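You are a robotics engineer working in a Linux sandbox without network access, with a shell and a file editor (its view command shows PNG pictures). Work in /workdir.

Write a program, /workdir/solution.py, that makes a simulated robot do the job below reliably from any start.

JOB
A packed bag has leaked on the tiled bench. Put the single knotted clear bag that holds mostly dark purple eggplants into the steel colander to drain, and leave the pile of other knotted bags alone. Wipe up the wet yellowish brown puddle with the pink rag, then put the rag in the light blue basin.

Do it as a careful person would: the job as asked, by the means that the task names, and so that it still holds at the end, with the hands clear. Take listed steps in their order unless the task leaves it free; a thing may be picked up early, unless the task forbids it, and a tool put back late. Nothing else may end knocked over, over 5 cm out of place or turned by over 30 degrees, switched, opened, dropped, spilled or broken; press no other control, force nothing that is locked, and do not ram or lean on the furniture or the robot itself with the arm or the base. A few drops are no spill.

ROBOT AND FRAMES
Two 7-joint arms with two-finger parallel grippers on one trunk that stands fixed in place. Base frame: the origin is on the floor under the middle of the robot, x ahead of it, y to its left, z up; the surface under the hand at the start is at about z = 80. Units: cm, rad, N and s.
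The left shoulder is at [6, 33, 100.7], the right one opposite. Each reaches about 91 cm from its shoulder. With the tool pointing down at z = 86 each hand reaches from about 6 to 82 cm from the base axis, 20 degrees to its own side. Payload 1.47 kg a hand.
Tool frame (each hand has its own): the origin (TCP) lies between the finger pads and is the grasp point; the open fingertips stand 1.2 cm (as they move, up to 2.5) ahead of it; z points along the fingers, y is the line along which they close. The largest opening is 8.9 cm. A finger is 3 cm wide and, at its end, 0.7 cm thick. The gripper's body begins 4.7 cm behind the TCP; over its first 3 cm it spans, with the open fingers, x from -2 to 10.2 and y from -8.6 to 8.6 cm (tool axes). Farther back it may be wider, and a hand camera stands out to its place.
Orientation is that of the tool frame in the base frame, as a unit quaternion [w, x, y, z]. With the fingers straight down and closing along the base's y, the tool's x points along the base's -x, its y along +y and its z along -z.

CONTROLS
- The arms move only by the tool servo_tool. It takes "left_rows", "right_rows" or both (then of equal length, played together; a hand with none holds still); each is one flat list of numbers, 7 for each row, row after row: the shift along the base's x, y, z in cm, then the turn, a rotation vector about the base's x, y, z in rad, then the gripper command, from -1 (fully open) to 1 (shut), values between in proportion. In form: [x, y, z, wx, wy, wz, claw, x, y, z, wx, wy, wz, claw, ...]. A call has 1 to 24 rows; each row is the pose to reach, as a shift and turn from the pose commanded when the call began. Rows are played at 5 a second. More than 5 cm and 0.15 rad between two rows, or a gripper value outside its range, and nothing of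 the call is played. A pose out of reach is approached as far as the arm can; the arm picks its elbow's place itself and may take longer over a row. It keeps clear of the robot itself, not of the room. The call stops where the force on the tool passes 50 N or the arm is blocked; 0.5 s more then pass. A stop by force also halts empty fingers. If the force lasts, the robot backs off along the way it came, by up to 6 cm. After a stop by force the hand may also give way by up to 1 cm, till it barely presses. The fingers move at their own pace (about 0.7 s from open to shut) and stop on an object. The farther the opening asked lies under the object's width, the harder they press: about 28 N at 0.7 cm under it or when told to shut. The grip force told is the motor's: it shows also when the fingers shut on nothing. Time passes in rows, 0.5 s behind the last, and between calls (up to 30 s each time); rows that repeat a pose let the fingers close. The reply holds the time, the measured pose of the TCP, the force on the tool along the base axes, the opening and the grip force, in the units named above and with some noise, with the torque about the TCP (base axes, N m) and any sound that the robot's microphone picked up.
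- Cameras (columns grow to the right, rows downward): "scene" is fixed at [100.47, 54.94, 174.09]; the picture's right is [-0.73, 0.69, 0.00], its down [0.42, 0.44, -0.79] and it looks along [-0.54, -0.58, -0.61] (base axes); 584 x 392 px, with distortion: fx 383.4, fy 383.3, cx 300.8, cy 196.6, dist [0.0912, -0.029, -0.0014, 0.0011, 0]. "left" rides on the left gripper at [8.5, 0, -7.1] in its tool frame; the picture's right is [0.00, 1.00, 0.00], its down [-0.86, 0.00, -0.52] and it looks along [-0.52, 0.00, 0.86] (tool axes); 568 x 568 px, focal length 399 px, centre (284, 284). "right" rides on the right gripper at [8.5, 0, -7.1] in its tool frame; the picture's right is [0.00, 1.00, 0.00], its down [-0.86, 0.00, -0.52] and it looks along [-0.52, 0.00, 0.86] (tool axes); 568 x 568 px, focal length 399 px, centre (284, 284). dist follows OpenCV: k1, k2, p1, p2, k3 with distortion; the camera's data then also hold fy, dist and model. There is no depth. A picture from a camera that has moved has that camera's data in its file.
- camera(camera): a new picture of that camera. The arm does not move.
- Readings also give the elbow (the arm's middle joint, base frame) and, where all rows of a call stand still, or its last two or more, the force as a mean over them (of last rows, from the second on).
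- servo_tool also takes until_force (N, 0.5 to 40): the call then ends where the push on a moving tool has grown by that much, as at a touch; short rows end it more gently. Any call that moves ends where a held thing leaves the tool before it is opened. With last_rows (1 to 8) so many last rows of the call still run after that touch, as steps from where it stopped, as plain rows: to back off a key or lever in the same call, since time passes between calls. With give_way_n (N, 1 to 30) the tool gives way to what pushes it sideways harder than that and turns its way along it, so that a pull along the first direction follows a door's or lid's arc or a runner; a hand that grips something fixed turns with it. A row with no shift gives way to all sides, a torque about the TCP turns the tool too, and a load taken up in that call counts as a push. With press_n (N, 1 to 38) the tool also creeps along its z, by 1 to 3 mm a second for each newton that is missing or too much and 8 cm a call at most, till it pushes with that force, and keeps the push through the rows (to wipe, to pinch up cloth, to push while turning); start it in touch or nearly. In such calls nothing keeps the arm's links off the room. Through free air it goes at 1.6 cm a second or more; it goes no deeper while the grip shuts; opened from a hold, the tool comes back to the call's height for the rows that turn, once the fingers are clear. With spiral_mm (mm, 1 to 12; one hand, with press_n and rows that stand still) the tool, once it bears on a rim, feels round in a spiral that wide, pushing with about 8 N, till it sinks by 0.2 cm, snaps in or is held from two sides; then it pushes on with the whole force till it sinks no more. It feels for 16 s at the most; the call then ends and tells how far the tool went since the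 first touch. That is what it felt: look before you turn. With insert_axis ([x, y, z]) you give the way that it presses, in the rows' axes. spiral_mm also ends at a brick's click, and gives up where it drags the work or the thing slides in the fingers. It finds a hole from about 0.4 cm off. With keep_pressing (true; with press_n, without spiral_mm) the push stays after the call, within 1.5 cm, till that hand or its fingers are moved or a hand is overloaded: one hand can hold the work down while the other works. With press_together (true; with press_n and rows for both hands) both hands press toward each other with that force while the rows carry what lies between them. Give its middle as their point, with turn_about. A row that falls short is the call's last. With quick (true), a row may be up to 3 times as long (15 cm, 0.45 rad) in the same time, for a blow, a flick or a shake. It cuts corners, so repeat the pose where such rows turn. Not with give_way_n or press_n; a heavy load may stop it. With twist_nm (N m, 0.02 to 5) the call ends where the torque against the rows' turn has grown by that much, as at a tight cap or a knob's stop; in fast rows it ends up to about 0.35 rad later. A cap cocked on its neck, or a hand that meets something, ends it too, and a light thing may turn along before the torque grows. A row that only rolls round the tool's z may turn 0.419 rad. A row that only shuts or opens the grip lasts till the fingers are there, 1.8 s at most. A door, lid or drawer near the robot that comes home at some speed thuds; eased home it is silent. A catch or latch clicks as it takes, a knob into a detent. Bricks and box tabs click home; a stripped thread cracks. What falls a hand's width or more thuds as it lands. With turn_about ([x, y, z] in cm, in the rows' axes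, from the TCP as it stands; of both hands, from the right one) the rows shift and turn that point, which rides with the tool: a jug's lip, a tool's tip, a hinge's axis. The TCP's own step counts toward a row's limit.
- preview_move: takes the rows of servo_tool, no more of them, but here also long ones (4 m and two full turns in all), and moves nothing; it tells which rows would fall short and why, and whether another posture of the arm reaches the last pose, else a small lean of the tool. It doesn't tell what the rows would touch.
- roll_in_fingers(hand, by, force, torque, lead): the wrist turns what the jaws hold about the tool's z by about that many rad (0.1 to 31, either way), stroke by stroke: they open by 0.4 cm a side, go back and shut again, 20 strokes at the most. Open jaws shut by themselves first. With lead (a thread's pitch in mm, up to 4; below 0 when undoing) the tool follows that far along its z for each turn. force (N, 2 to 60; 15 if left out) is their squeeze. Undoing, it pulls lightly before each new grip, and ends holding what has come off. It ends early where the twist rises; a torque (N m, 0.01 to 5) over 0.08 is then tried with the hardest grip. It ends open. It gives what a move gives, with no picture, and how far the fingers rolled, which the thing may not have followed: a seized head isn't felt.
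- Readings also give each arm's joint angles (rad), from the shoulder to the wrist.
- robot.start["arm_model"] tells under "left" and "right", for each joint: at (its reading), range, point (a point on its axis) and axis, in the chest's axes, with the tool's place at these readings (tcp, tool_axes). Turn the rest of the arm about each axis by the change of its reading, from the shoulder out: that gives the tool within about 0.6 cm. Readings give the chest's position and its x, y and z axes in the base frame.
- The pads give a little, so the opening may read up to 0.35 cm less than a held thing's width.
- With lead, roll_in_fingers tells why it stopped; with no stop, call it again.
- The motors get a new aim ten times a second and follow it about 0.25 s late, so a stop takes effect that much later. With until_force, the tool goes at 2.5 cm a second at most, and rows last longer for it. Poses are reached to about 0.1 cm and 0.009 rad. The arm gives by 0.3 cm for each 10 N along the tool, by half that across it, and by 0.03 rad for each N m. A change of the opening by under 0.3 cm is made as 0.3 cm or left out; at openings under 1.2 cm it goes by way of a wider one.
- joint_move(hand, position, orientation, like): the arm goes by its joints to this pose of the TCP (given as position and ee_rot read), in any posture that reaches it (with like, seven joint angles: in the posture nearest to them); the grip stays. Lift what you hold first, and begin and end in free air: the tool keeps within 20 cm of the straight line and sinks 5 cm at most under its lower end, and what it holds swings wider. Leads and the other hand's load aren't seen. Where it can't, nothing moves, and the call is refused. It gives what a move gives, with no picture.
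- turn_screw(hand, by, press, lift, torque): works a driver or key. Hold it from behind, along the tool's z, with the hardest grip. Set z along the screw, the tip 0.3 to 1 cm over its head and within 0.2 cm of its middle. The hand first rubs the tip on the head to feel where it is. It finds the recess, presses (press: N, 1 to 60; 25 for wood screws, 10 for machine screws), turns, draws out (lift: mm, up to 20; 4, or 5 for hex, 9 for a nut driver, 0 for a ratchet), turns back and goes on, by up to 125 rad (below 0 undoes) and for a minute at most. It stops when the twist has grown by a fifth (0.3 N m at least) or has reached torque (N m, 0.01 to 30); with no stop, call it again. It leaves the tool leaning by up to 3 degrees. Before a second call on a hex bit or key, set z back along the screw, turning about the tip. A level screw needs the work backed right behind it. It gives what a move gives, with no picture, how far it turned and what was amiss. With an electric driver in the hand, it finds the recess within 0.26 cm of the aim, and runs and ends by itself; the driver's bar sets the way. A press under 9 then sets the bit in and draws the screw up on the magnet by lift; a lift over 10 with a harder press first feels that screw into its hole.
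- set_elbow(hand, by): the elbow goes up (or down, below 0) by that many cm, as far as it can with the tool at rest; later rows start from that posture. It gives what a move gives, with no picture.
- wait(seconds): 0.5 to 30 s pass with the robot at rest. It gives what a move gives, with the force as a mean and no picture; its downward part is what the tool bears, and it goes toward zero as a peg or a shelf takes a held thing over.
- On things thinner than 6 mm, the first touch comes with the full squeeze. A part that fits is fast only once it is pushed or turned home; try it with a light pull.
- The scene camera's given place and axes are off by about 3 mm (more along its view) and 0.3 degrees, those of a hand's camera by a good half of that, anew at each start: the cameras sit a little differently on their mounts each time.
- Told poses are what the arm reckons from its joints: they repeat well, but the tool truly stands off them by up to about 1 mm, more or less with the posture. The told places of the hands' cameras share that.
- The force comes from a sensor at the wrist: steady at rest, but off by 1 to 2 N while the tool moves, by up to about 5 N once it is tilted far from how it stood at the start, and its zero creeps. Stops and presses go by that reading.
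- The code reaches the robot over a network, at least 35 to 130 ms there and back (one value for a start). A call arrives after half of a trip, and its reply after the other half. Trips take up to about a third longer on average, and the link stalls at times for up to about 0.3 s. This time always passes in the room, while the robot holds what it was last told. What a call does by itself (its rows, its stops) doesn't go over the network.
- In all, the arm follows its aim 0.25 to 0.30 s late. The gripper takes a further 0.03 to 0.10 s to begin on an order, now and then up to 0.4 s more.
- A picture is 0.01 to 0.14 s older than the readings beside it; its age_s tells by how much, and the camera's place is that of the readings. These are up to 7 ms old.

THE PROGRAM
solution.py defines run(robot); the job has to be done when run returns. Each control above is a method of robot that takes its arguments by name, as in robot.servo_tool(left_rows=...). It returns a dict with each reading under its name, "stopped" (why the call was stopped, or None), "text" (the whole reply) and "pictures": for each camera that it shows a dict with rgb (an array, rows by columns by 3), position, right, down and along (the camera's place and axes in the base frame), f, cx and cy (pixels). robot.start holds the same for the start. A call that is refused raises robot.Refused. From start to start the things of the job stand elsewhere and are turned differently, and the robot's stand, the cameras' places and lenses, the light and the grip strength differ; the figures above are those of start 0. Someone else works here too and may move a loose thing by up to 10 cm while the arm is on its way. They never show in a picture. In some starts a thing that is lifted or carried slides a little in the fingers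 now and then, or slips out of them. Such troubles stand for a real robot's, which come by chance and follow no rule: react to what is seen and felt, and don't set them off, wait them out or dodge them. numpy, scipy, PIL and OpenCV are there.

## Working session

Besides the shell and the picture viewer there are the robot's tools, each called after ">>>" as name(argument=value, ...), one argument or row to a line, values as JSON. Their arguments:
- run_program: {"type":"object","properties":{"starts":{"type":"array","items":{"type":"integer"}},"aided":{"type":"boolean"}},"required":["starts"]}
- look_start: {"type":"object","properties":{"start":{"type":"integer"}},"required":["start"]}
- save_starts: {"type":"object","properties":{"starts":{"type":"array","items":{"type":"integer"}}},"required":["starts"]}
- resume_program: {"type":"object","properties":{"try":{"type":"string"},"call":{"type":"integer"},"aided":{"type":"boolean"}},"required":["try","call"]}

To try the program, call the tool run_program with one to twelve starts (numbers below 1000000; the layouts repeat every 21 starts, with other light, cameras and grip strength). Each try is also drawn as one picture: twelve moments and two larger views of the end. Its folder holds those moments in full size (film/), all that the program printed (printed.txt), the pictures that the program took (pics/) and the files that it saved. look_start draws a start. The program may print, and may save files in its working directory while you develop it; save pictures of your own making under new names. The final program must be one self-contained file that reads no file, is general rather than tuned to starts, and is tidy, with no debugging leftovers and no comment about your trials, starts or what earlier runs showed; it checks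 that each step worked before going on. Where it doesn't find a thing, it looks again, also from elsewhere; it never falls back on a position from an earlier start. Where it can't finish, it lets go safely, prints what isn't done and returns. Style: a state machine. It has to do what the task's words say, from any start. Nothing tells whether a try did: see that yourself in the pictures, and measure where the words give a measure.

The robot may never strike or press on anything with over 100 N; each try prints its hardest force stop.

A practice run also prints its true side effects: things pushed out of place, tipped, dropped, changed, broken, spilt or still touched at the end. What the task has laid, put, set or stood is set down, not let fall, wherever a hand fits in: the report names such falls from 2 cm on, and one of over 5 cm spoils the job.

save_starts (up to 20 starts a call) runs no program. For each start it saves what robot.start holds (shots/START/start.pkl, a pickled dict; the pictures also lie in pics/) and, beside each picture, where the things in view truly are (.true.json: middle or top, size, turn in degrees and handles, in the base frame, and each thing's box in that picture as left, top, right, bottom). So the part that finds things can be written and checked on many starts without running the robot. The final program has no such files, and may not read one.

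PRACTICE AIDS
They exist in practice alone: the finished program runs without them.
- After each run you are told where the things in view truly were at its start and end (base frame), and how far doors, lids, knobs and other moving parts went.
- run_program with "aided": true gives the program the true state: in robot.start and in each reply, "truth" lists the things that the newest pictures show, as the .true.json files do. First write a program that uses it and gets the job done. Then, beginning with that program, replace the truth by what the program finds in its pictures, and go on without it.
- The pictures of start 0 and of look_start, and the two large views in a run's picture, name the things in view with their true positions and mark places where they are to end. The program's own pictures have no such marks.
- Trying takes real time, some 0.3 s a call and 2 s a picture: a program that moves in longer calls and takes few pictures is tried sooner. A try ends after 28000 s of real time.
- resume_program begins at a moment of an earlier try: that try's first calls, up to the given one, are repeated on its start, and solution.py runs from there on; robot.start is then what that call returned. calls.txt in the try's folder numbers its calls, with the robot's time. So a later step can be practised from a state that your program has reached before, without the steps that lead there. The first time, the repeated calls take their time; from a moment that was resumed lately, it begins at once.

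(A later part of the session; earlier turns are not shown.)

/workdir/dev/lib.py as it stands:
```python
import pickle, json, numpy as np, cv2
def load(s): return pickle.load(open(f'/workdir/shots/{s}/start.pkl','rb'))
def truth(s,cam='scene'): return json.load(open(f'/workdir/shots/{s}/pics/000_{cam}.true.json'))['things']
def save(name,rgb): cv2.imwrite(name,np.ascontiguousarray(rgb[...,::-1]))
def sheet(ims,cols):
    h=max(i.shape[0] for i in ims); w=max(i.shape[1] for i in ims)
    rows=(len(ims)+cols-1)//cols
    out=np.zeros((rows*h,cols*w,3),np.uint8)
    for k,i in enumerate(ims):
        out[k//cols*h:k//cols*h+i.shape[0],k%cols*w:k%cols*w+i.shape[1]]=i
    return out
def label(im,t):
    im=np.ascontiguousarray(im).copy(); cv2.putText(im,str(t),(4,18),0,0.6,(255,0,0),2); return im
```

View /workdir/dev/s0.png

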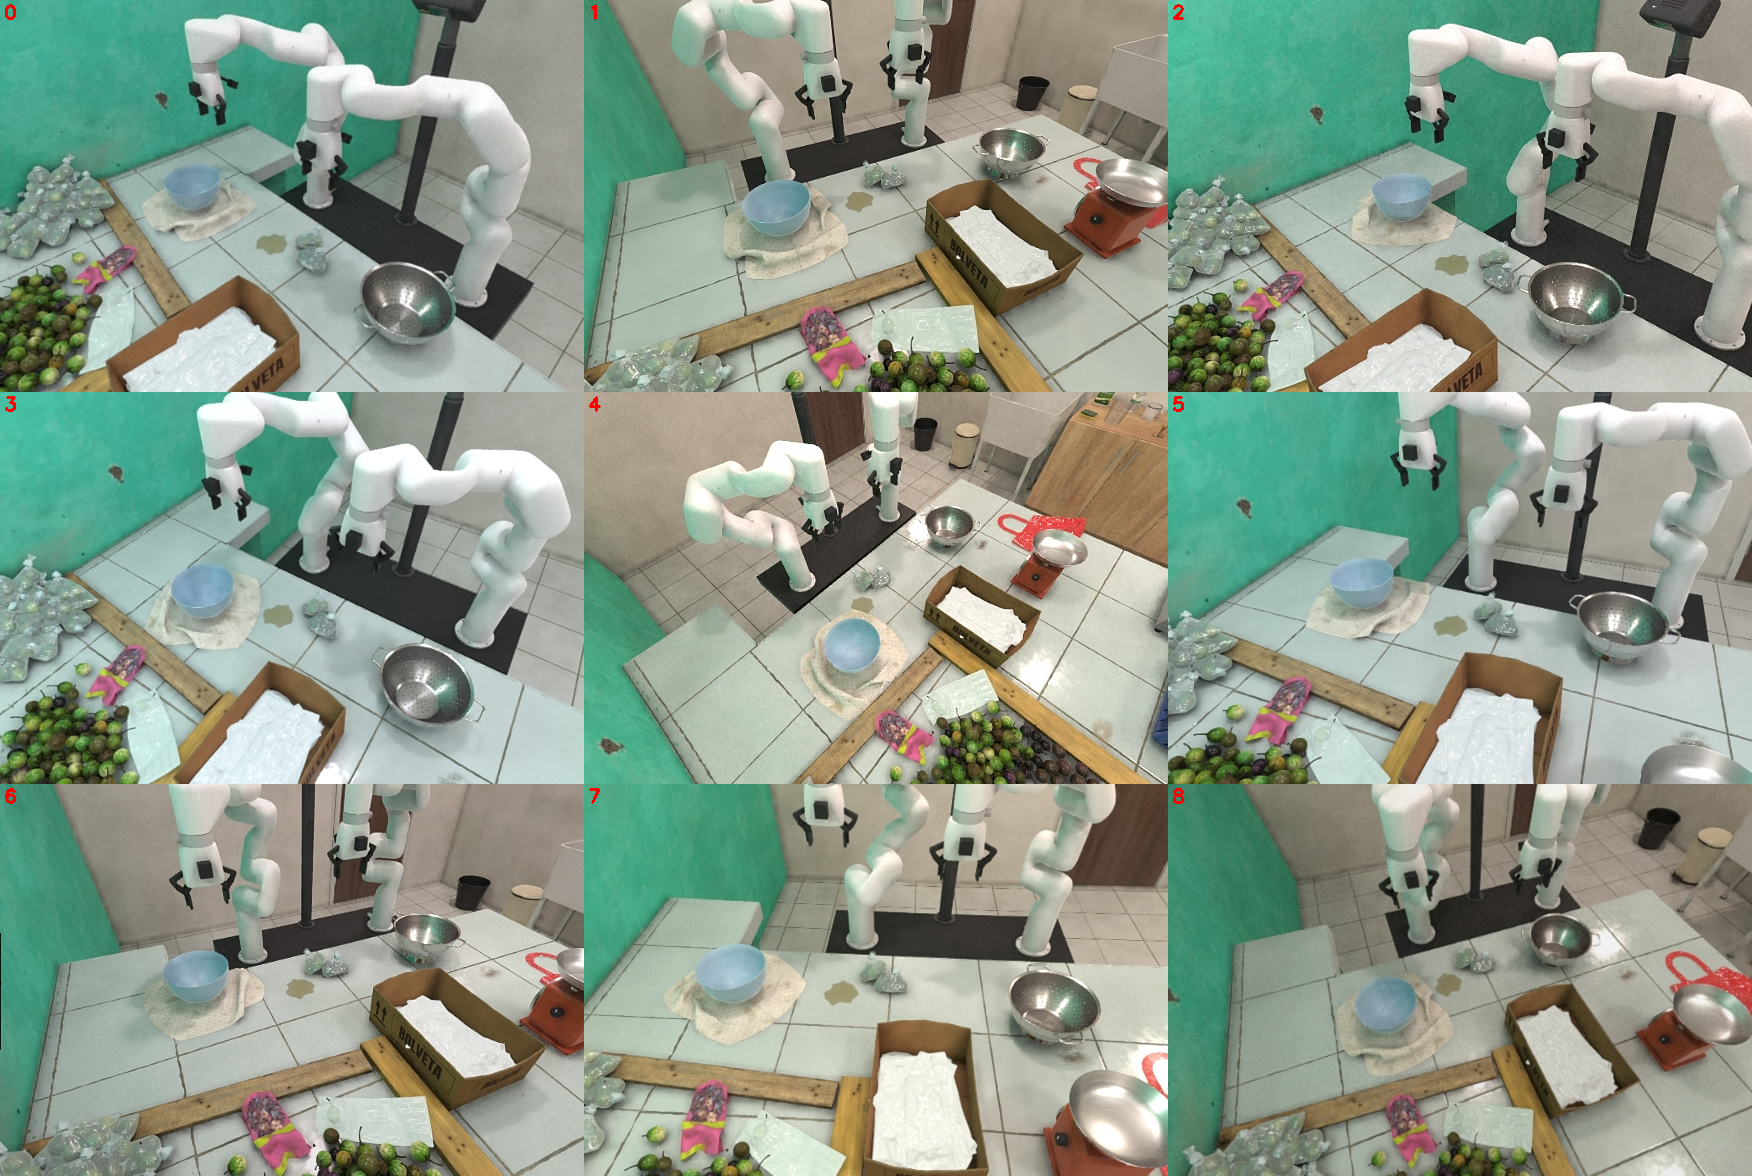

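View /workdir/dev/s1.png

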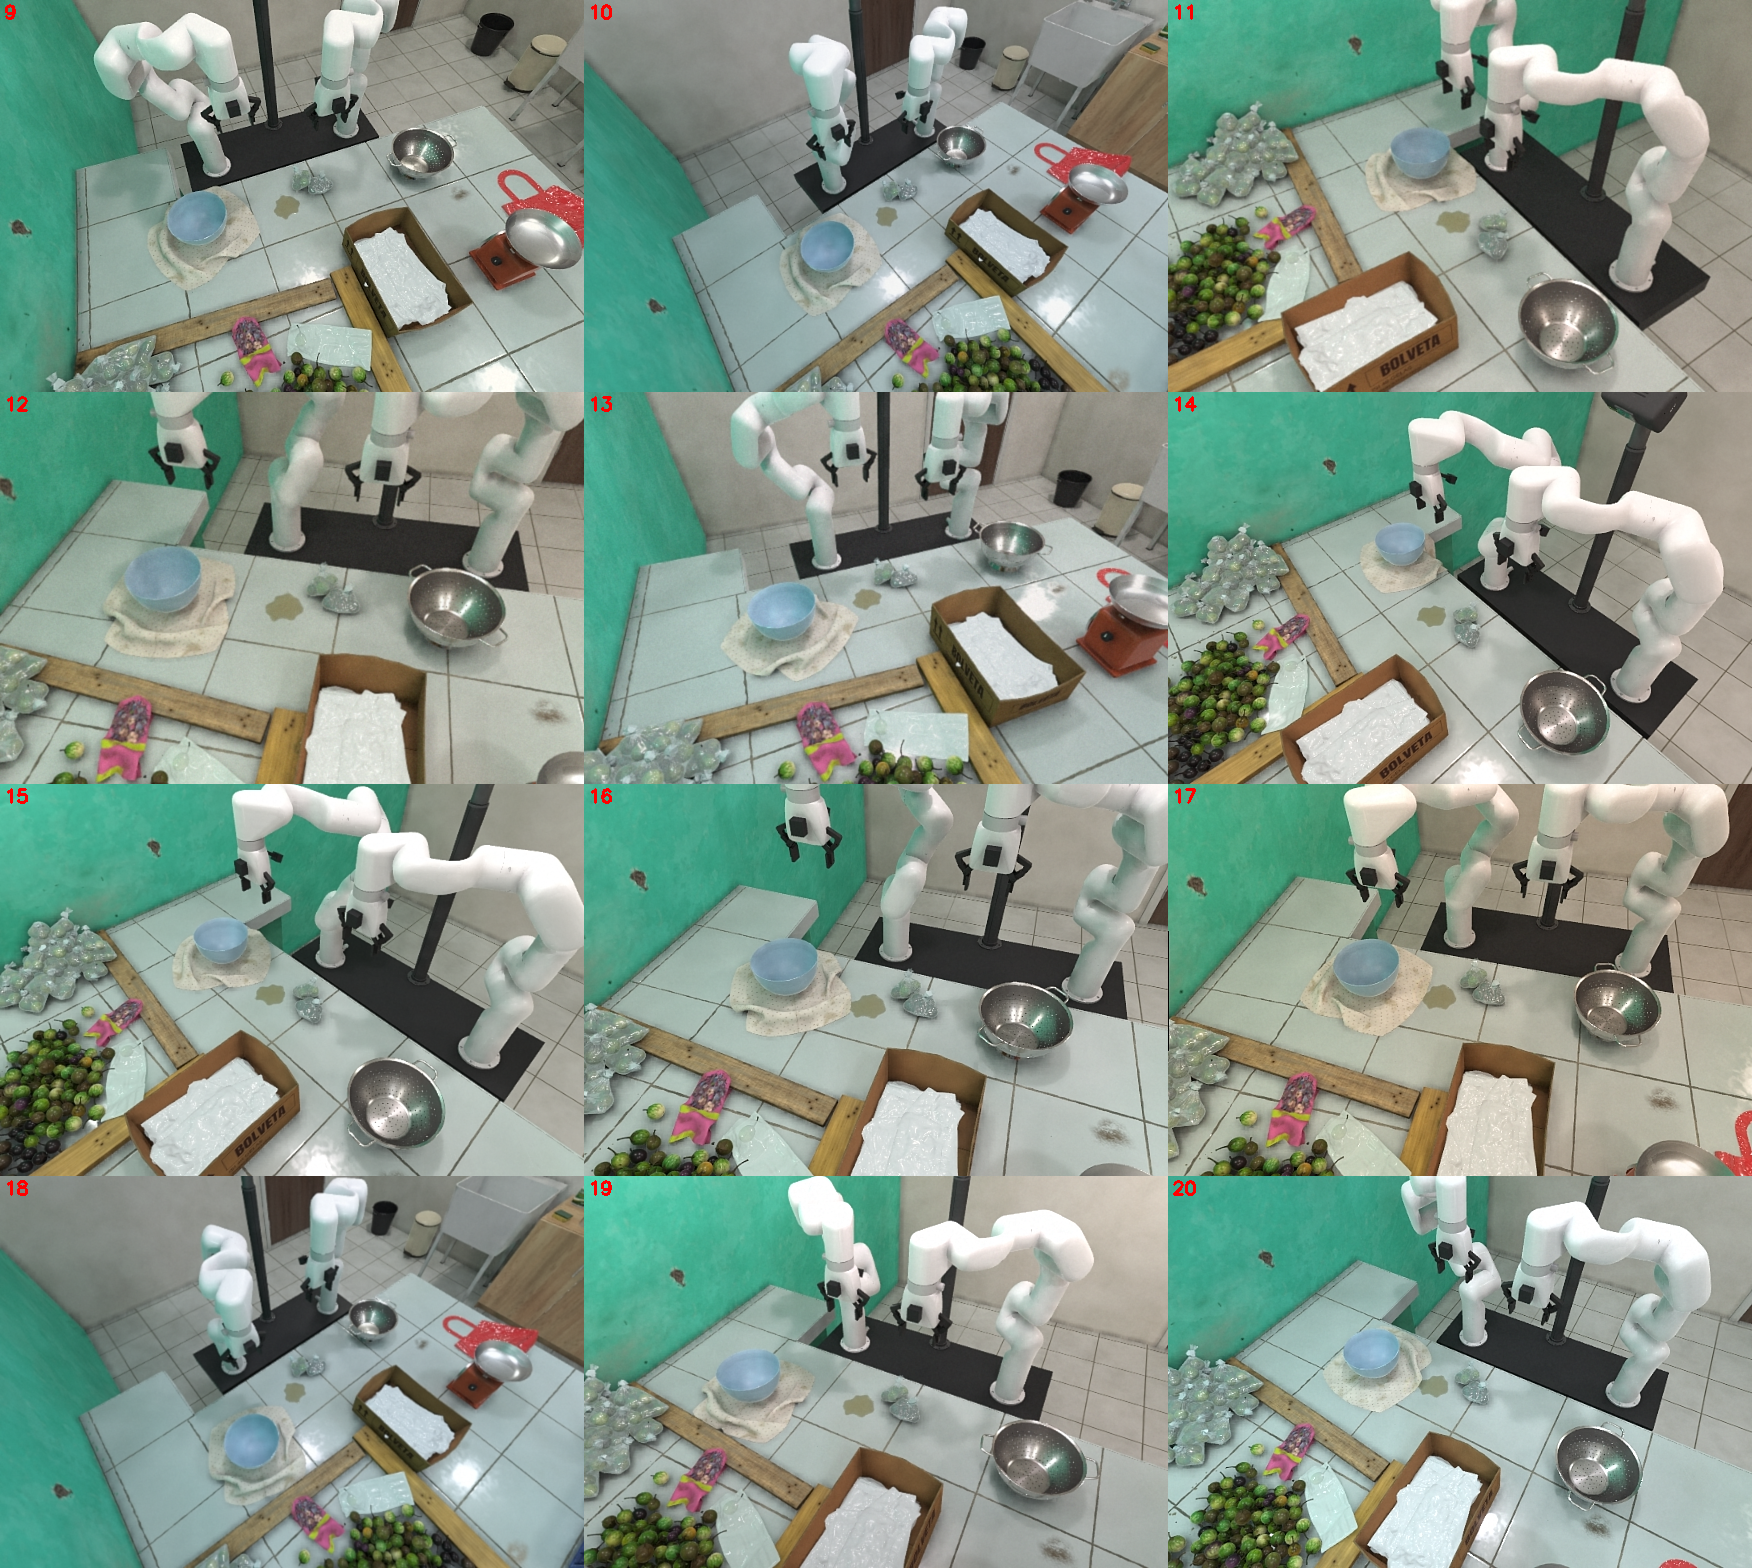

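```bash
cd /workdir/dev; python3 -c "
from lib import *
ims=[]
for s in [0,1,2,3,6,9,10,12,23,25,28,33]:
    d=load(s); T=truth(s,'left')
    b=[t for t in T if t['name']=='knotted bag' and t['centre'][0]>36][0]['box']
    im=d['pictures']['left']['rgb']
    cx,cy=(b[0]+b[2])//2-30,(b[1]+b[3])//2-20
    c=cv2.getRectSubPix(im,(220,220),(cx,cy))
    ims.append(label(cv2.resize(c,None,fx=1.8,fy=1.8,interpolation=cv2.INTER_CUBIC),s))
save('s0.png',sheet(ims,4))
"
```

```text
(no output)
```

View /workdir/dev/s0.png

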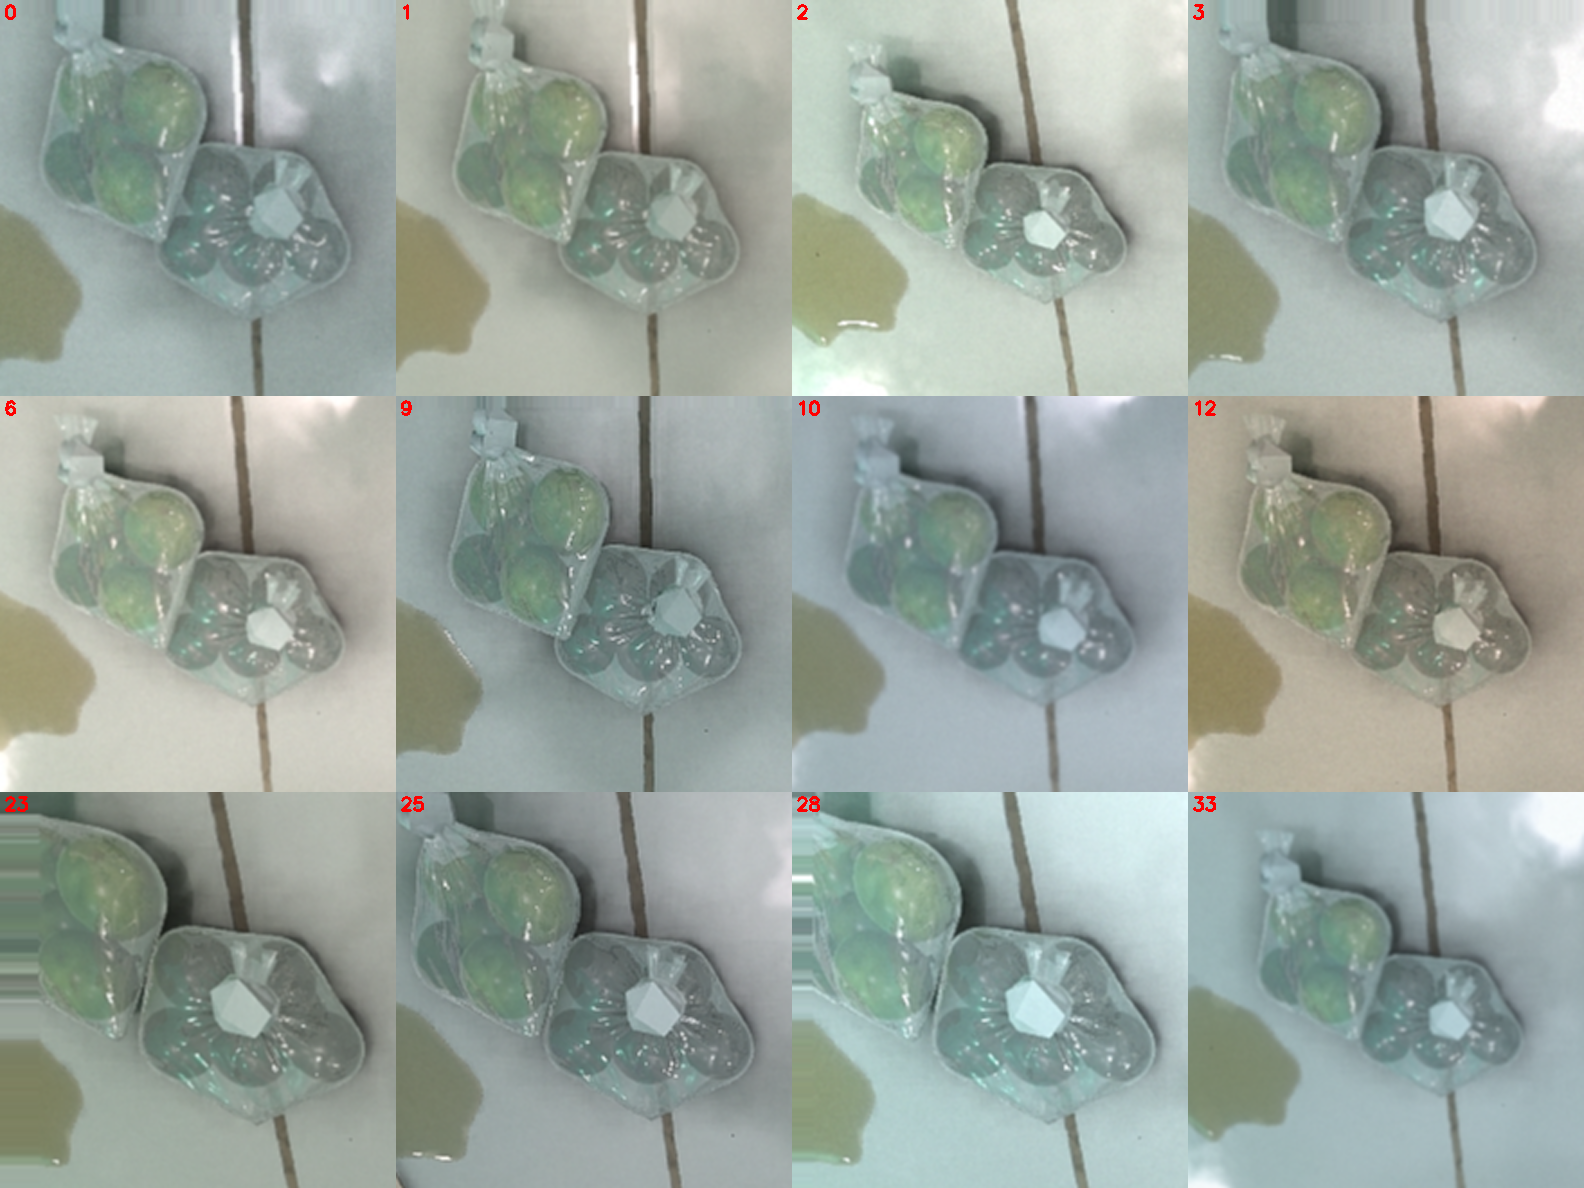

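```bash
cd /workdir; cat > dev/base.py <<'E'
import numpy as np, cv2
from scipy.spatial.transform import Rotation as Rot

DOWN = np.array([[-1., 0, 0], [0, 1, 0], [0, 0, -1]])

def orient(yaw=0., pitch=0.):
    """yaw about z; pitch>0 leans the fingertips forward (away from the camera side)"""
    return (Rot.from_euler('z', yaw) * Rot.from_euler('y', -pitch)).as_matrix() @ DOWN

class Arm:
    def __init__(s, robot, side):
        s.robot, s.side = robot, side
        s.claw = -1.
        s.take(robot.start)
        if s.width < 8: s.claw = 1.
    def take(s, r):
        s.r = r
        s.p = np.array(r[s.side+'_position'], float)
        w, x, y, z = r[s.side+'_ee_rot']
        s.R = Rot.from_quat([x, y, z, w]).as_matrix()
        s.width = r[s.side+'_width']; s.force = np.array(r[s.side+'_wrist_force'])
    def rows(s, pts, step=4., turn=0.12):
        out = []; p0, R0 = s.p, s.R
        for p, R in pts:
            p = np.array(p, float); R = R0 if R is None else R
            rv = Rot.from_matrix(R @ R0.T).as_rotvec()
            n = max(1, int(np.ceil(max(np.linalg.norm(p-p0)/step, np.linalg.norm(rv)/turn))))
            for k in range(1, n+1):
                out.append((p0+(p-p0)*k/n, Rot.from_rotvec(rv*k/n).as_matrix() @ R0))
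            p0, R0 = p, R
        return out
    def flat(s, rows):
        return [float(v) for p, R in rows for v in (*(p-s.p), *Rot.from_matrix(R @ s.R.T).as_rotvec(), s.claw)]
    def path(s, pts, step=4., **kw):
        rows = s.rows(pts, step)
        for i in range(0, len(rows), 24):
            r = s.robot.servo_tool(**{s.side+'_rows': s.flat(rows[i:i+24])}, **kw)
            s.take(r)
            if r['stopped']: break
        print(s.side, 't', r['time'], 'p', s.p.round(2), 'err', (s.p-rows[-1][0]).round(2), 'w', s.width, 'F', s.force, 'g', r[s.side+'_grasp_force'], r['stopped'])
        return r
    def go(s, p, R=None, **kw): return s.path([(p, R)], **kw)
    def grip(s, claw, n=4, **kw):
        s.claw = claw
        r = s.robot.servo_tool(**{s.side+'_rows': [0, 0, 0, 0, 0, 0, claw]*n}, **kw); s.take(r)
        print(s.side, 'grip', s.p, 'w', s.width, 'F', s.force, 'g', r[s.side+'_grasp_force'], r['stopped'])
        return r
    def preview(s, p, R):
        return s.robot.preview_move(**{s.side+'_rows': s.flat([(np.array(p, float), R)])})
def thing(r, name, k=0):
    return [t for t in r['truth'] if t['name'] == name][k]
E
cat dev/base.py > solution.py; cat >> solution.py <<'E'
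def run(robot):
    print(robot.start.keys())
    print(robot.start['truth'])
    L, Rr = Arm(robot,'left'), Arm(robot,'right')
    bag = np.array([t for t in robot.start['truth'] if t['name']=='knotted bag' and t['centre'][0]>36][0]['centre'])
    rag = np.array(thing(robot.start,'pink rag')['centre'])
    r = L.go([bag[0], bag[1], 100], orient())
    print(r.keys(), r['text'])
    print(robot.camera(camera='left').keys())
    L.go([bag[0], bag[1], 92], orient()); robot.camera(camera='left')
    L.go([bag[0]+2, bag[1], 95], orient(0,-0.5)); robot.camera(camera='left')
    L.go([bag[0]-4, bag[1], 93], orient(0,0.6)); robot.camera(camera='left')
    L.go([bag[0], bag[1]+5, 105], orient(0,0))
    L.go([bag[0], bag[1]+4, 93], orient(-1.57,0.6)); robot.camera(camera='left')
    L.go([bag[0], bag[1]+20, 115], orient(0,0))
    yaw = np.arctan2(rag[1]+33, rag[0]-6)
    for x in (79,82,86,90):
        for pit in (0,0.2,0.4,0.6):
            print(x,pit,Rr.preview([x,rag[1],81],orient(yaw,pit))['text'])
    Rr.go([70,rag[1],105],orient(yaw,0.1)); robot.camera(camera='right')
    Rr.go([78,rag[1],95],orient(yaw,0.3)); robot.camera(camera='right')
    Rr.go([80,rag[1],89],orient(yaw,0.5)); robot.camera(camera='right')
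    robot.camera(camera='scene')
E
```

```text
(no output)
```

>>> run_program(
  starts=[2],
  aided=true,
)

```text
start 2: the program ran to its end; ended at 30 s after 35 calls; force stops 0; side effects: none; picture: runs/003_start2/film.png
truly, at the start (base frame, cm): knotted bag middle [37.8, -19.9, 83.4], turned -89.0 degrees; colander middle [37.9, 5.6, 86.2], turned 117.0 degrees; pink rag middle [86.5, -62.9, 80.9], its own corners [[79.8, -59.3, 80.1], [80.3, -68.7, 80.1], [94.8, -65.4, 80.1], [93.6, -56.1, 80.1]], 46% lying open; small basin middle [33.7, -68.1, 86.0], turned 45.0 degrees; knotted bag middle [32.2, -27.0, 83.9], turned -82.0 degrees
truly, at the end (base frame, cm): knotted bag middle [37.8, -19.9, 83.4], turned -89.0 degrees; colander middle [37.9, 5.6, 86.2], turned 117.0 degrees; pink rag middle [86.5, -62.9, 80.9], its own corners [[79.8, -59.3, 80.1], [80.3, -68.7, 80.1], [94.8, -65.4, 80.1], [93.6, -56.1, 80.1]], 46% lying open; small basin middle [33.7, -68.1, 86.0], turned 45.0 degrees; weathered board middle [74.8, -72.7, 80.8], turned -95.0 degrees; eggplant middle [91.4, -73.0, 81.9], turned 11.0 degrees; eggplant middle [88.4, -48.1, 81.8], turned -106.0 degrees; eggplant middle [94.2, -51.5, 82.3], turned 99.0 degrees; eggplant middle [97.3, -67.6, 82.1], turned -66.0 degrees; eggplant middle [97.9, -56.0, 82.0], turned 22.0 degrees; eggplant middle [98.3, -72.1, 82.4], turned 41.0 degrees; eggplant middle [98.4, -52.6, 81.4], turned 83.0 degrees; eggplant middle [101.3, -60.5, 81.9], turned 88.0 degrees; eggplant middle [101.3, -63.7, 82.1], turned 122.0 degrees; eggplant middle [101.0, -57.4, 81.9], turned 39.0 degrees; eggplant middle [101.1, -69.1, 81.7], turned -9.0 degrees
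] rad about the base axes)
79 0.2 right hand would fall short: row 1 (row 1: joint 7 at its end (1 is at the shoulder); short by 2.8 cm and 0.017 rad; no clear posture reaches the last pose from here; it does with the tool turned by [0.209, -0.471, 0.07] rad about the base axes)
79 0.4 every row is in reach
79 0.6 every row is in reach
82 0 right hand would fall short: row 1 (row 1: joint 7 at its end (1 is at the shoulder); short by 14.1 cm and 0.087 rad; no clear posture reaches the last pose from here)
82 0.2 right hand would fall short: row 1 (row 1: joint 7 at its end (1 is at the shoulder); short by 7.1 cm and 0.052 rad; no clear posture reaches the last pose from here; it does with the tool turned by [-0.175, -0.489, 0.0] rad about the base axes)
82 0.4 every row is in reach
82 0.6 every row is in reach
86 0 right hand would fall short: row 1 (row 1: joint 7 at its end (1 is at the shoulder); short by 19.6 cm and 0.122 rad; no clear posture reaches the last pose from here)
86 0.2 right hand would fall short: row 1 (row 1: joint 7 at its end (1 is at the shoulder); short by 13.0 cm and 0.087 rad; no clear posture reaches the last pose from here)
86 0.4 right hand would fall short: row 1 (row 1: joint 7 at its end (1 is at the shoulder); short by 6.2 cm and 0.052 rad; no clear posture reaches the last pose from here)
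86 0.6 right hand would fall short: row 1 (row 1: joint 7 at its end (1 is at the shoulder); short by 0.6 cm and 0.0 rad; no clear posture reaches the last pose from here)
90 0 right hand would fall short: row 1 (row 1: joint 7 at its end (1 is at the shoulder); short by 24.8 cm and 0.122 rad; no clear posture reaches the last pose from here)
90 0.2 right hand would fall short: row 1 (row 1: joint 7 at its end (1 is at the shoulder); short by 18.6 cm and 0.105 rad; no clear posture reaches the last pose from here)
90 0.4 right hand would fall short: row 1 (row 1: joint 7 at its end (1 is at the shoulder); short by 12.0 cm and 0.087 rad; no clear posture reaches the last pose from here)
90 0.6 right hand would fall short: row 1 (row 1: joint 7 at its end (1 is at the shoulder); short by 6.3 cm and 0.07 rad; no clear posture reaches the last pose from here)
right t 26.3 p [ 67.52 -61.6  106.1 ] err [-2.48  1.3   1.1 ] w 8.89 F [0.  0.2 0.1] g 0.1 None
right t 28.0 p [ 76.5  -62.74  96.37] err [-1.5   0.16  1.37] w 8.89 F [0.  0.3 0.3] g 0.0 None
right t 29.7 p [ 80.03 -62.98  88.99] err [ 0.03 -0.08 -0.01] w 8.89 F [0.2 0.  0. ] g 0.1 None
```

```bash
cd /workdir; ls runs/003_start2 runs/003_start2/pics; cut -c1-260 runs/003_start2/printed.txt | head -45; cd dev; cat >> lib.py <<'E'
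import glob, os
def rd(f): return cv2.imread(f)[...,::-1]
def pic(f):
    d=json.load(open(f.replace('.png','.json'))); d={k:(np.array(v) if isinstance(v,list) else v) for k,v in d.items()}; d['rgb']=np.ascontiguousarray(rd(f)); return d
def runsheet(run,pat='*',cols=4,scale=1.,out='/workdir/dev/s0.png',sel=slice(None)):
    fs=sorted(glob.glob(f'/workdir/runs/{run}*/pics/{pat}.png'))[sel]
    save(out,sheet([label(cv2.resize(rd(f),None,fx=scale,fy=scale,interpolation=cv2.INTER_AREA),os.path.basename(f)[:-4]) for f in fs],cols))
E
python3 -c "
from lib import *
runsheet('003',cols=4,scale=0.8)"
```

```text
runs/003_start2:
calls.txt
film
film.png
pics
printed.txt
solution.py

runs/003_start2/pics:
000_left.json
000_left.png
000_right.json
000_right.png
000_scene.json
000_scene.png
002_left.json
002_left.png
004_left.json
004_left.png
007_left.json
007_left.png
009_left.json
009_left.png
013_left.json
013_left.png
033_right.json
033_right.png
036_right.json
036_right.png
038_right.json
038_right.png
039_scene.json
039_scene.png
dict_keys(['stopped', 'text', 'time', 'left_position', 'left_ee_rot', 'left_wrist_force', 'left_wrist_torque', 'left_width', 'left_grasp_force', 'left_joint angles', 'left_elbow', 'right_position', 'right_ee_rot', 'right_wrist_force', 'right_wrist_torque', 'ri
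[{'name': 'knotted bag', 'centre': [37.8, -19.9, 83.4], 'size': [10.9, 9.3, 6.9], 'yaw': -89.0, 'tilt': 0, 'foot_top_z': [80.0, 86.9]}, {'name': 'colander', 'centre': [37.9, 5.6, 86.2], 'size': [30.0, 23.6, 12.5], 'yaw': 117.0, 'tilt': 0, 'foot_top_z': [80.0, 
left t 2.9 p [ 37.84 -19.85 100.09] err [0.04 0.05 0.09] w 8.89 F [0.2 0.2 0. ] g 0.0 None
dict_keys(['stopped', 'text', 'time', 'left_position', 'left_ee_rot', 'left_wrist_force', 'left_wrist_torque', 'left_width', 'left_grasp_force', 'left_joint angles', 'left_elbow', 'right_position', 'right_ee_rot', 'right_wrist_force', 'right_wrist_torque', 'ri
left_position: [37.84, -19.85, 100.09]
left_ee_rot: [0.0, 0.0, 1.0, 0.0]
left_wrist_force: [0.2, 0.2, 0.0]
left_wrist_torque: [-0.04, 0.02, 0.0]
left_width: 8.89
left_grasp_force: 0.0
left_joint angles: [0.984, 0.517, 0.065, 1.246, -0.033, 1.381, -2.094]
left_elbow: [16.19, 17.02, 123.61]
right_position: [39.58, -46.8, 121.11]
right_ee_rot: [0.0, 0.0, 1.0, 0.0]
right_wrist_force: [0.0, 0.0, 0.2]
right_wrist_torque: [0.0, 0.0, 0.0]
right_width: 8.89
right_grasp_force: 0.2
right_joint angles: [-1.396, -0.403, 0.7, 1.6, 0.267, 1.847, 2.48]
right_elbow: [8.0, -24.71, 129.21]
left joints allow a turn about the tool's z of: [1.047, -5.411]
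chest position: [-0.0, -0.0, 100.71]
chest axes: [[1.0, 0.0, 0.0], [0.0, 1.0, 0.0], [0.0, 0.0, 1.0]]
dict_keys(['stopped', 'text', 'taken', 'truth', 'pictures'])
left t 4.4 p [ 37.8  -19.88  91.97] err [ 0.    0.02 -0.03] w 8.89 F [0. 0. 0.] g 0.1 None
left t 6.7 p [ 39.59 -19.8   94.96] err [-0.21  0.1  -0.04] w 8.89 F [-0.4 -0.5 -0.1] g 0.1 None
left t 10.3 p [ 33.95 -20.05  92.95] err [ 0.15 -0.15 -0.05] w 8.89 F [ 0.5  1.  -0.8] g 0.0 None
left t 12.4 p [ 37.82 -14.88 104.99] err [ 0.02  0.02 -0.01] w 8.89 F [-0.3  0.1  0.1] g 0.1 None
left t 16.9 p [ 37.74 -16.    93.06] err [-0.06 -0.1   0.06] w 8.89 F [ 0.   0.5 -1.3] g 0.0 None
left t 21.4 p [ 37.89   0.14 114.98] err [ 0.09  0.04 -0.02] w 8.89 F [-0.2  0.2 -0.1] g 0.1 None
79 0 right hand would fall short: row 1 (row 1: joint 7 at its end (1 is at the shoulder); short by 10.2 cm and 0.052 rad; no clear posture reaches the last pose from here; it does with the tool turned by [-0.175, -0.489, 0.0] rad about the base axes)
79 0.2 right hand would fall short: row 1 (row 1: joint 7 at its end (1 is at the shoulder); short by 2.8 cm and 0.017 rad; no clear posture reaches the last pose from here; it does with the tool turned by [0.209, -0.471, 0.07] rad about the base axes)
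79 0.4 every row is in reach
79 0.6 every row is in reach
82 0 right hand would fall short: row 1 (row 1: joint 7 at its end (1 is at the shoulder); short by 14.1 cm and 0.087 rad; no clear posture reaches the last pose from here)
82 0.2 right hand would fall short: row 1 (row 1: joint 7 at its end (1 is at the shoulder); short by 7.1 cm and 0.052 rad; no clear posture reaches the last pose from here; it does with the tool turned by [-0.175, -0.489, 0.0] rad about the base axes)
82 0.4 every row is in reach
82 0.6 every row is in reach
86 0 right hand would fall short: row 1 (row 1: joint 7 at its end (1 is at the shoulder); short by 19.6 cm and 0.122 rad; no clear posture reaches the last pose from here)
86 0.2 right hand would fall short: row 1 (row 1: joint 7 at its end (1 is at the shoulder); short by 13.0 cm and 0.087 rad; no clear posture reaches the last pose from here)
86 0.4 right hand would fall short: row 1 (row 1: joint 7 at its end (1 is at the shoulder); short by 6.2 cm and 0.052 rad; no clear posture reaches the last pose from here)
86 0.6 right hand would fall short: row 1 (row 1: joint 7 at its end (1 is at the shoulder); short by 0.6 cm and 0.0 rad; no clear posture reaches the last pose from here)
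90 0 right hand would fall short: row 1 (row 1: joint 7 at its end (1 is at the shoulder); short by 24.8 cm and 0.122 rad; no clear posture reaches the last pose from here)
90 0.2 right hand would fall short: row 1 (row 1: joint 7 at its end (1 is at the shoulder); short by 18.6 cm and 0.105 rad; no clear posture reaches the last pose from here)
90 0.4 right hand would fall short: row 1 (row 1: joint 7 at its end (1 is at the shoulder); short by 12.0 cm and 0.087 rad; no clear posture reaches the last pose from here)
```

View /workdir/dev/s0.png

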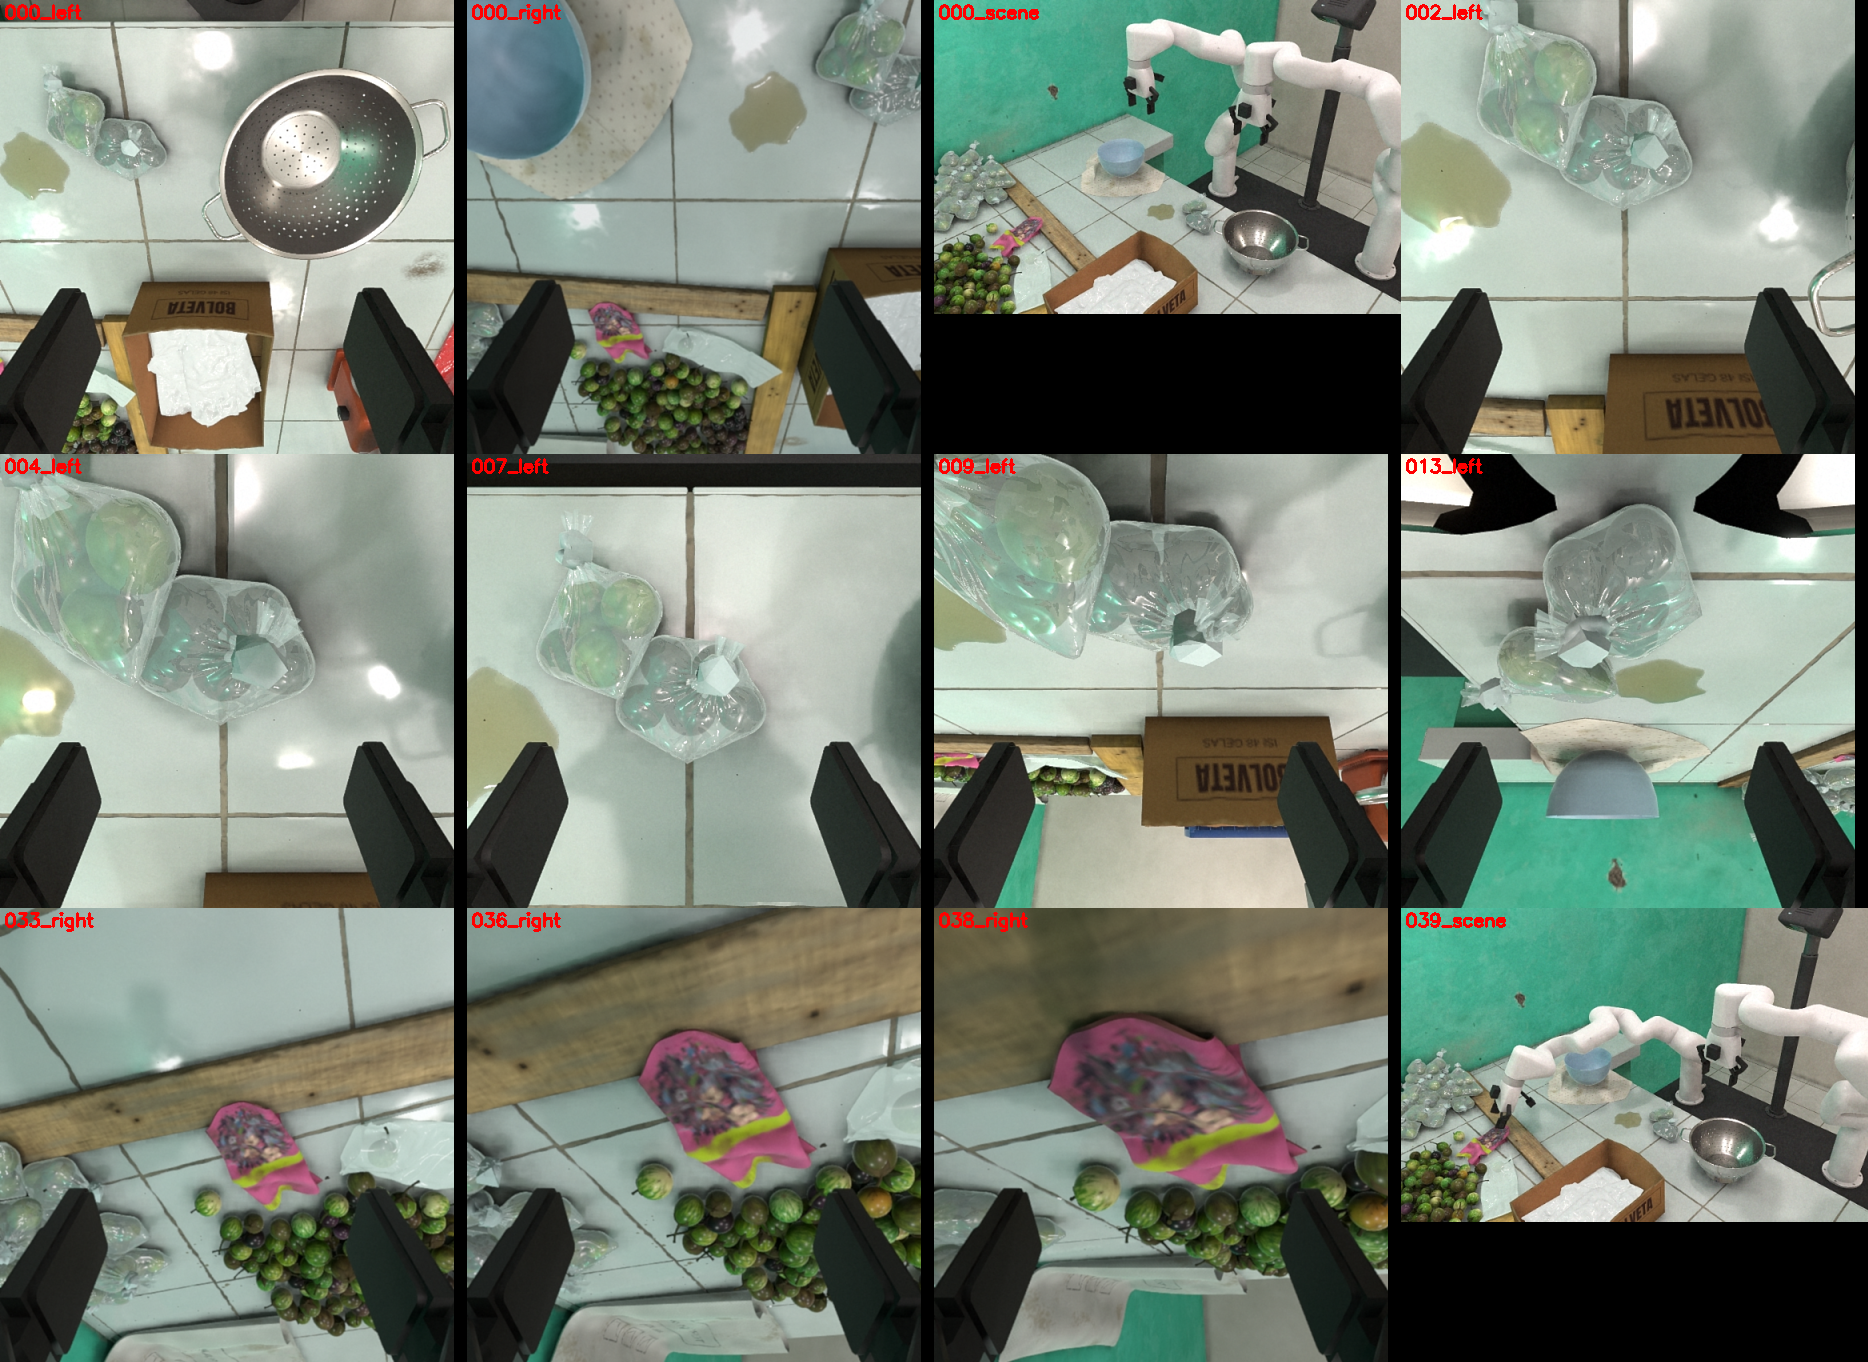

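```bash
cd /workdir/dev; cat >> lib.py <<'E'
def ray(p,u,v):
    if p.get('dist') is not None:
        K=np.array([[p['f'],0,p['cx']],[0,p.get('fy',p['f']),p['cy']],[0,0,1]])
        x,y=cv2.undistortPoints(np.array([[[u,v]]],float),K,np.array(p['dist'],float))[0,0]
    else: x,y=(u-p['cx'])/p['f'],(v-p['cy'])/p['f']
    d=p['along']+x*p['right']+y*p['down']; return d/np.linalg.norm(d)
def proj(p,X):
    D=np.asarray(X,float)-p['position']; z=D@p['along']; x=D@p['right']/z; y=D@p['down']/z
    if p.get('dist') is not None:
        k1,k2,p1,p2,k3=p['dist']; r=x*x+y*y; g=1+k1*r+k2*r*r+k3*r**3
        x,y=x*g+2*p1*x*y+p2*(r+2*x*x),y*g+p1*(r+2*y*y)+2*p2*x*y
    return np.stack([p['f']*x+p['cx'],p.get('fy',p['f'])*y+p['cy']],-1)
def tri(obs):
    A=np.zeros((3,3));b=np.zeros(3)
    for p,u,v in obs:
        d=ray(p,u,v);M=np.eye(3)-np.outer(d,d);A+=M;b+=M@p['position']
    return np.linalg.solve(A,b)
def ortho(p,x0,x1,y0,y1,z,res=0.1):
    X,Y=np.meshgrid(np.arange(x0,x1,res),np.arange(y0,y1,res),indexing='ij')
    uv=proj(p,np.stack([X,Y,X*0+z],-1)).astype(np.float32)
    return cv2.remap(p['rgb'],uv[...,0],uv[...,1],cv2.INTER_LINEAR)
E
python3 -c "
from lib import *
P={n:pic(f'/workdir/runs/003_start2/pics/{n}_left.png') for n in ['000','002','004','007','009','013']}
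obs=[(P['000'],164,184),(P['002'],314,192),(P['004'],326,256),(P['007'],313,274),(P['009'],326,235),(P['013'],228,240)]
K=tri(obs);print(K)
ims=[]
for p,u,v in obs:
    uv=proj(p,K);print(uv,u,v)
    d=np.linalg.norm(K-p['position']); s=int(p['f']*13/d)
    c=cv2.resize(cv2.getRectSubPix(p['rgb'],(s,s),tuple(uv)),(520,520),interpolation=cv2.INTER_CUBIC)
    cv2.circle(c,(260,260),2,(255,0,0),-1);ims.append(c)
save('s0.png',sheet(ims,3))
"
```

```text
[ 35.79286775 -18.37133559  86.0759289 ]
[164.27944738 183.18467044] 164 184
[311.4315355  186.63823551] 314 192
[326.02032468 256.14528615] 326 256
[314.25596933 273.63698751] 313 274
[329.27347318 237.42316977] 326 235
[236.41955792 241.92858116] 228 240
```

View /workdir/dev/s0.png

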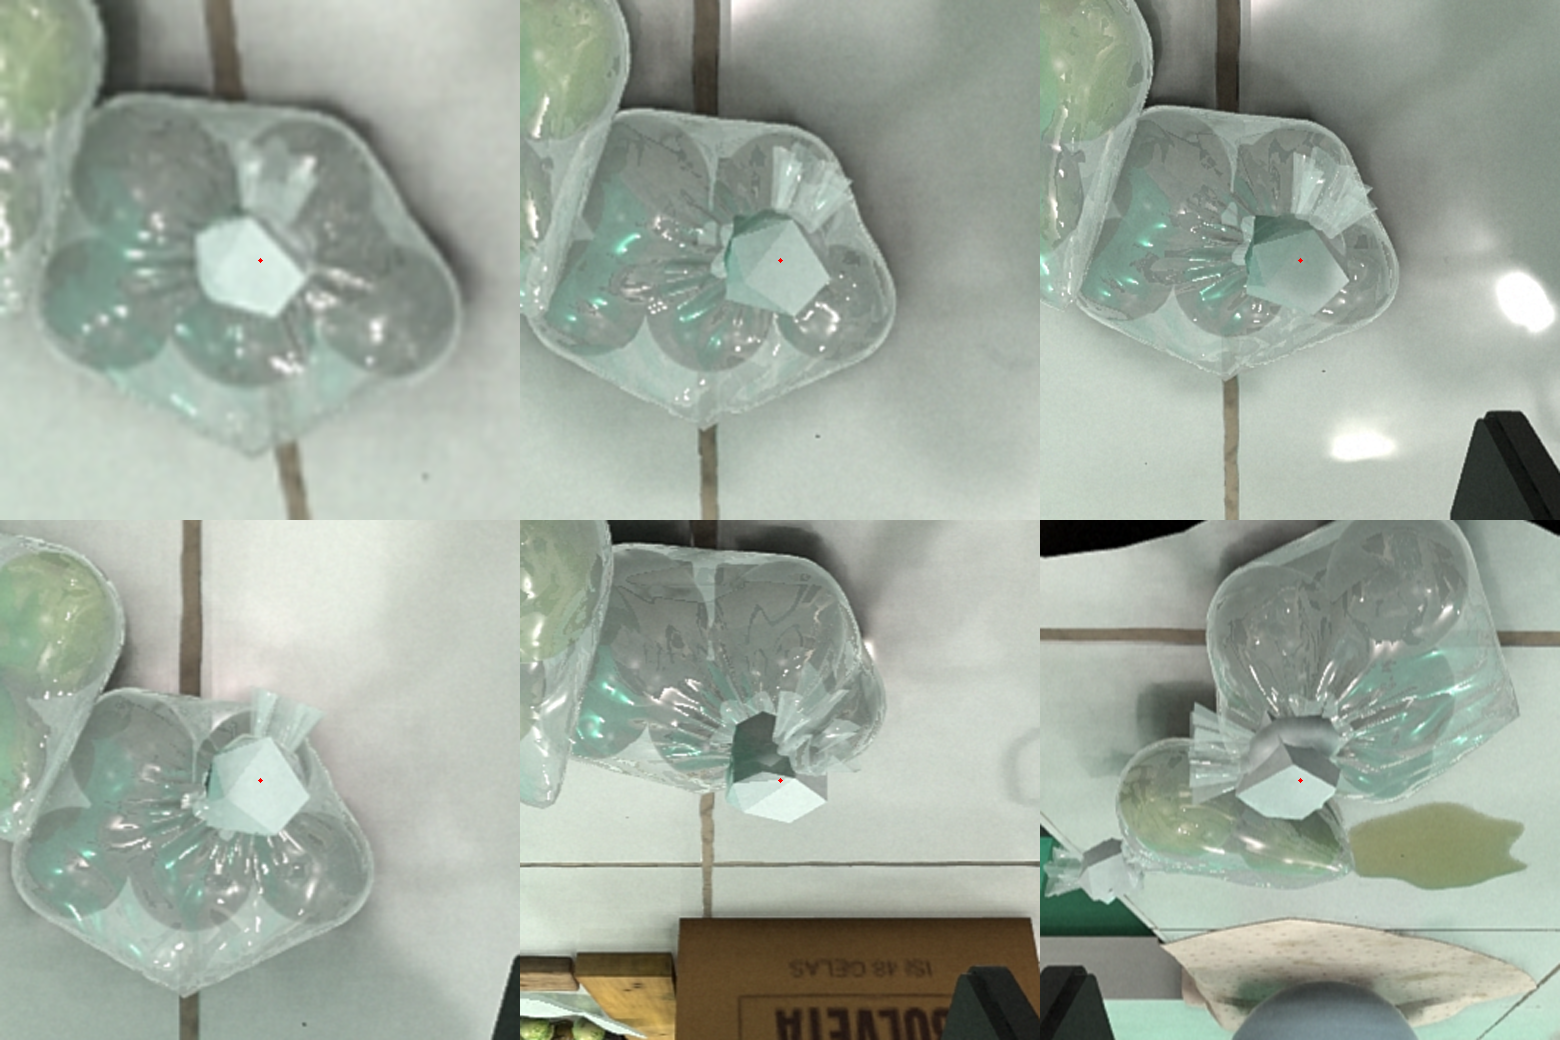

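```bash
cd /workdir; cat dev/base.py > solution.py; cat >> solution.py <<'E'
def show(r):
    for t in r['truth']:
        if t['name'] in ('knotted bag','pink rag','colander'): print('   ',{k:v for k,v in t.items() if k not in('box','size','handles')})
def run(robot):
    L, Rr = Arm(robot,'left'), Arm(robot,'right')
    bag = np.array([t for t in robot.start['truth'] if t['name']=='knotted bag' and t['centre'][0]>36][0]['centre'])
    rag = np.array(thing(robot.start,'pink rag')['centre'])
    col = np.array(thing(robot.start,'colander')['centre'])
    L.go([50,bag[1],100],orient())
    for c in (1,0.5,0,-1):
        L.grip(c); L.go([50,bag[1],84],orient()); L.go([50,bag[1],80],orient(),step=0.4,until_force=3); L.go([50,bag[1],84])
    L.go([50,bag[1],95]); L.grip(-0.1)
    k = bag+[-2.0,1.4,0]
    L.go([k[0],k[1],95],orient()); L.go([k[0],k[1],89]); 
    L.go([k[0],k[1],85.5],step=0.4,until_force=3); show(robot.camera(camera='left'))
    L.go(L.p+[0,0,0.3])
    L.grip(1); show(robot.camera(camera='left'))
    L.go([k[0],k[1],92],step=1.5); print(robot.wait(seconds=1)['left_wrist_force']);show(robot.camera(camera='left'))
    L.go([k[0],k[1],103],step=2); L.go([col[0]-1.5,col[1]+1,103],step=3); show(robot.camera(camera='left'))
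    L.go([col[0]-1.5,col[1]+1,92],step=2); L.go([col[0]-1.5,col[1]+1,86],step=.4,until_force=2); show(robot.camera(camera='left'))
    L.grip(0); L.go(L.p+[0,0,18]); show(robot.camera(camera='left'))
    L.go([35,30,115])
    yaw = np.arctan2(rag[1]+33, rag[0]-6)
    Rr.path([([45,-45,115],orient(1.5)),([55,-48,112],orient(np.pi+yaw))])
    print(Rr.r['text'])
    Rr.go([72,rag[1]+2,105],orient(np.pi+yaw,-0.5)); show(robot.camera(camera='right'))
    Rr.go([79,rag[1]+2,93],orient(np.pi+yaw,-0.65)); show(robot.camera(camera='right'))
    for x in (79,82,86,90):
        for pit in (0.4,0.6,0.8,1.0):
            print(x,pit,Rr.preview([x,rag[1],82],orient(np.pi+yaw,-pit))['text'][:100])
    robot.camera(camera='scene')
E
```

```text
(no output)
```

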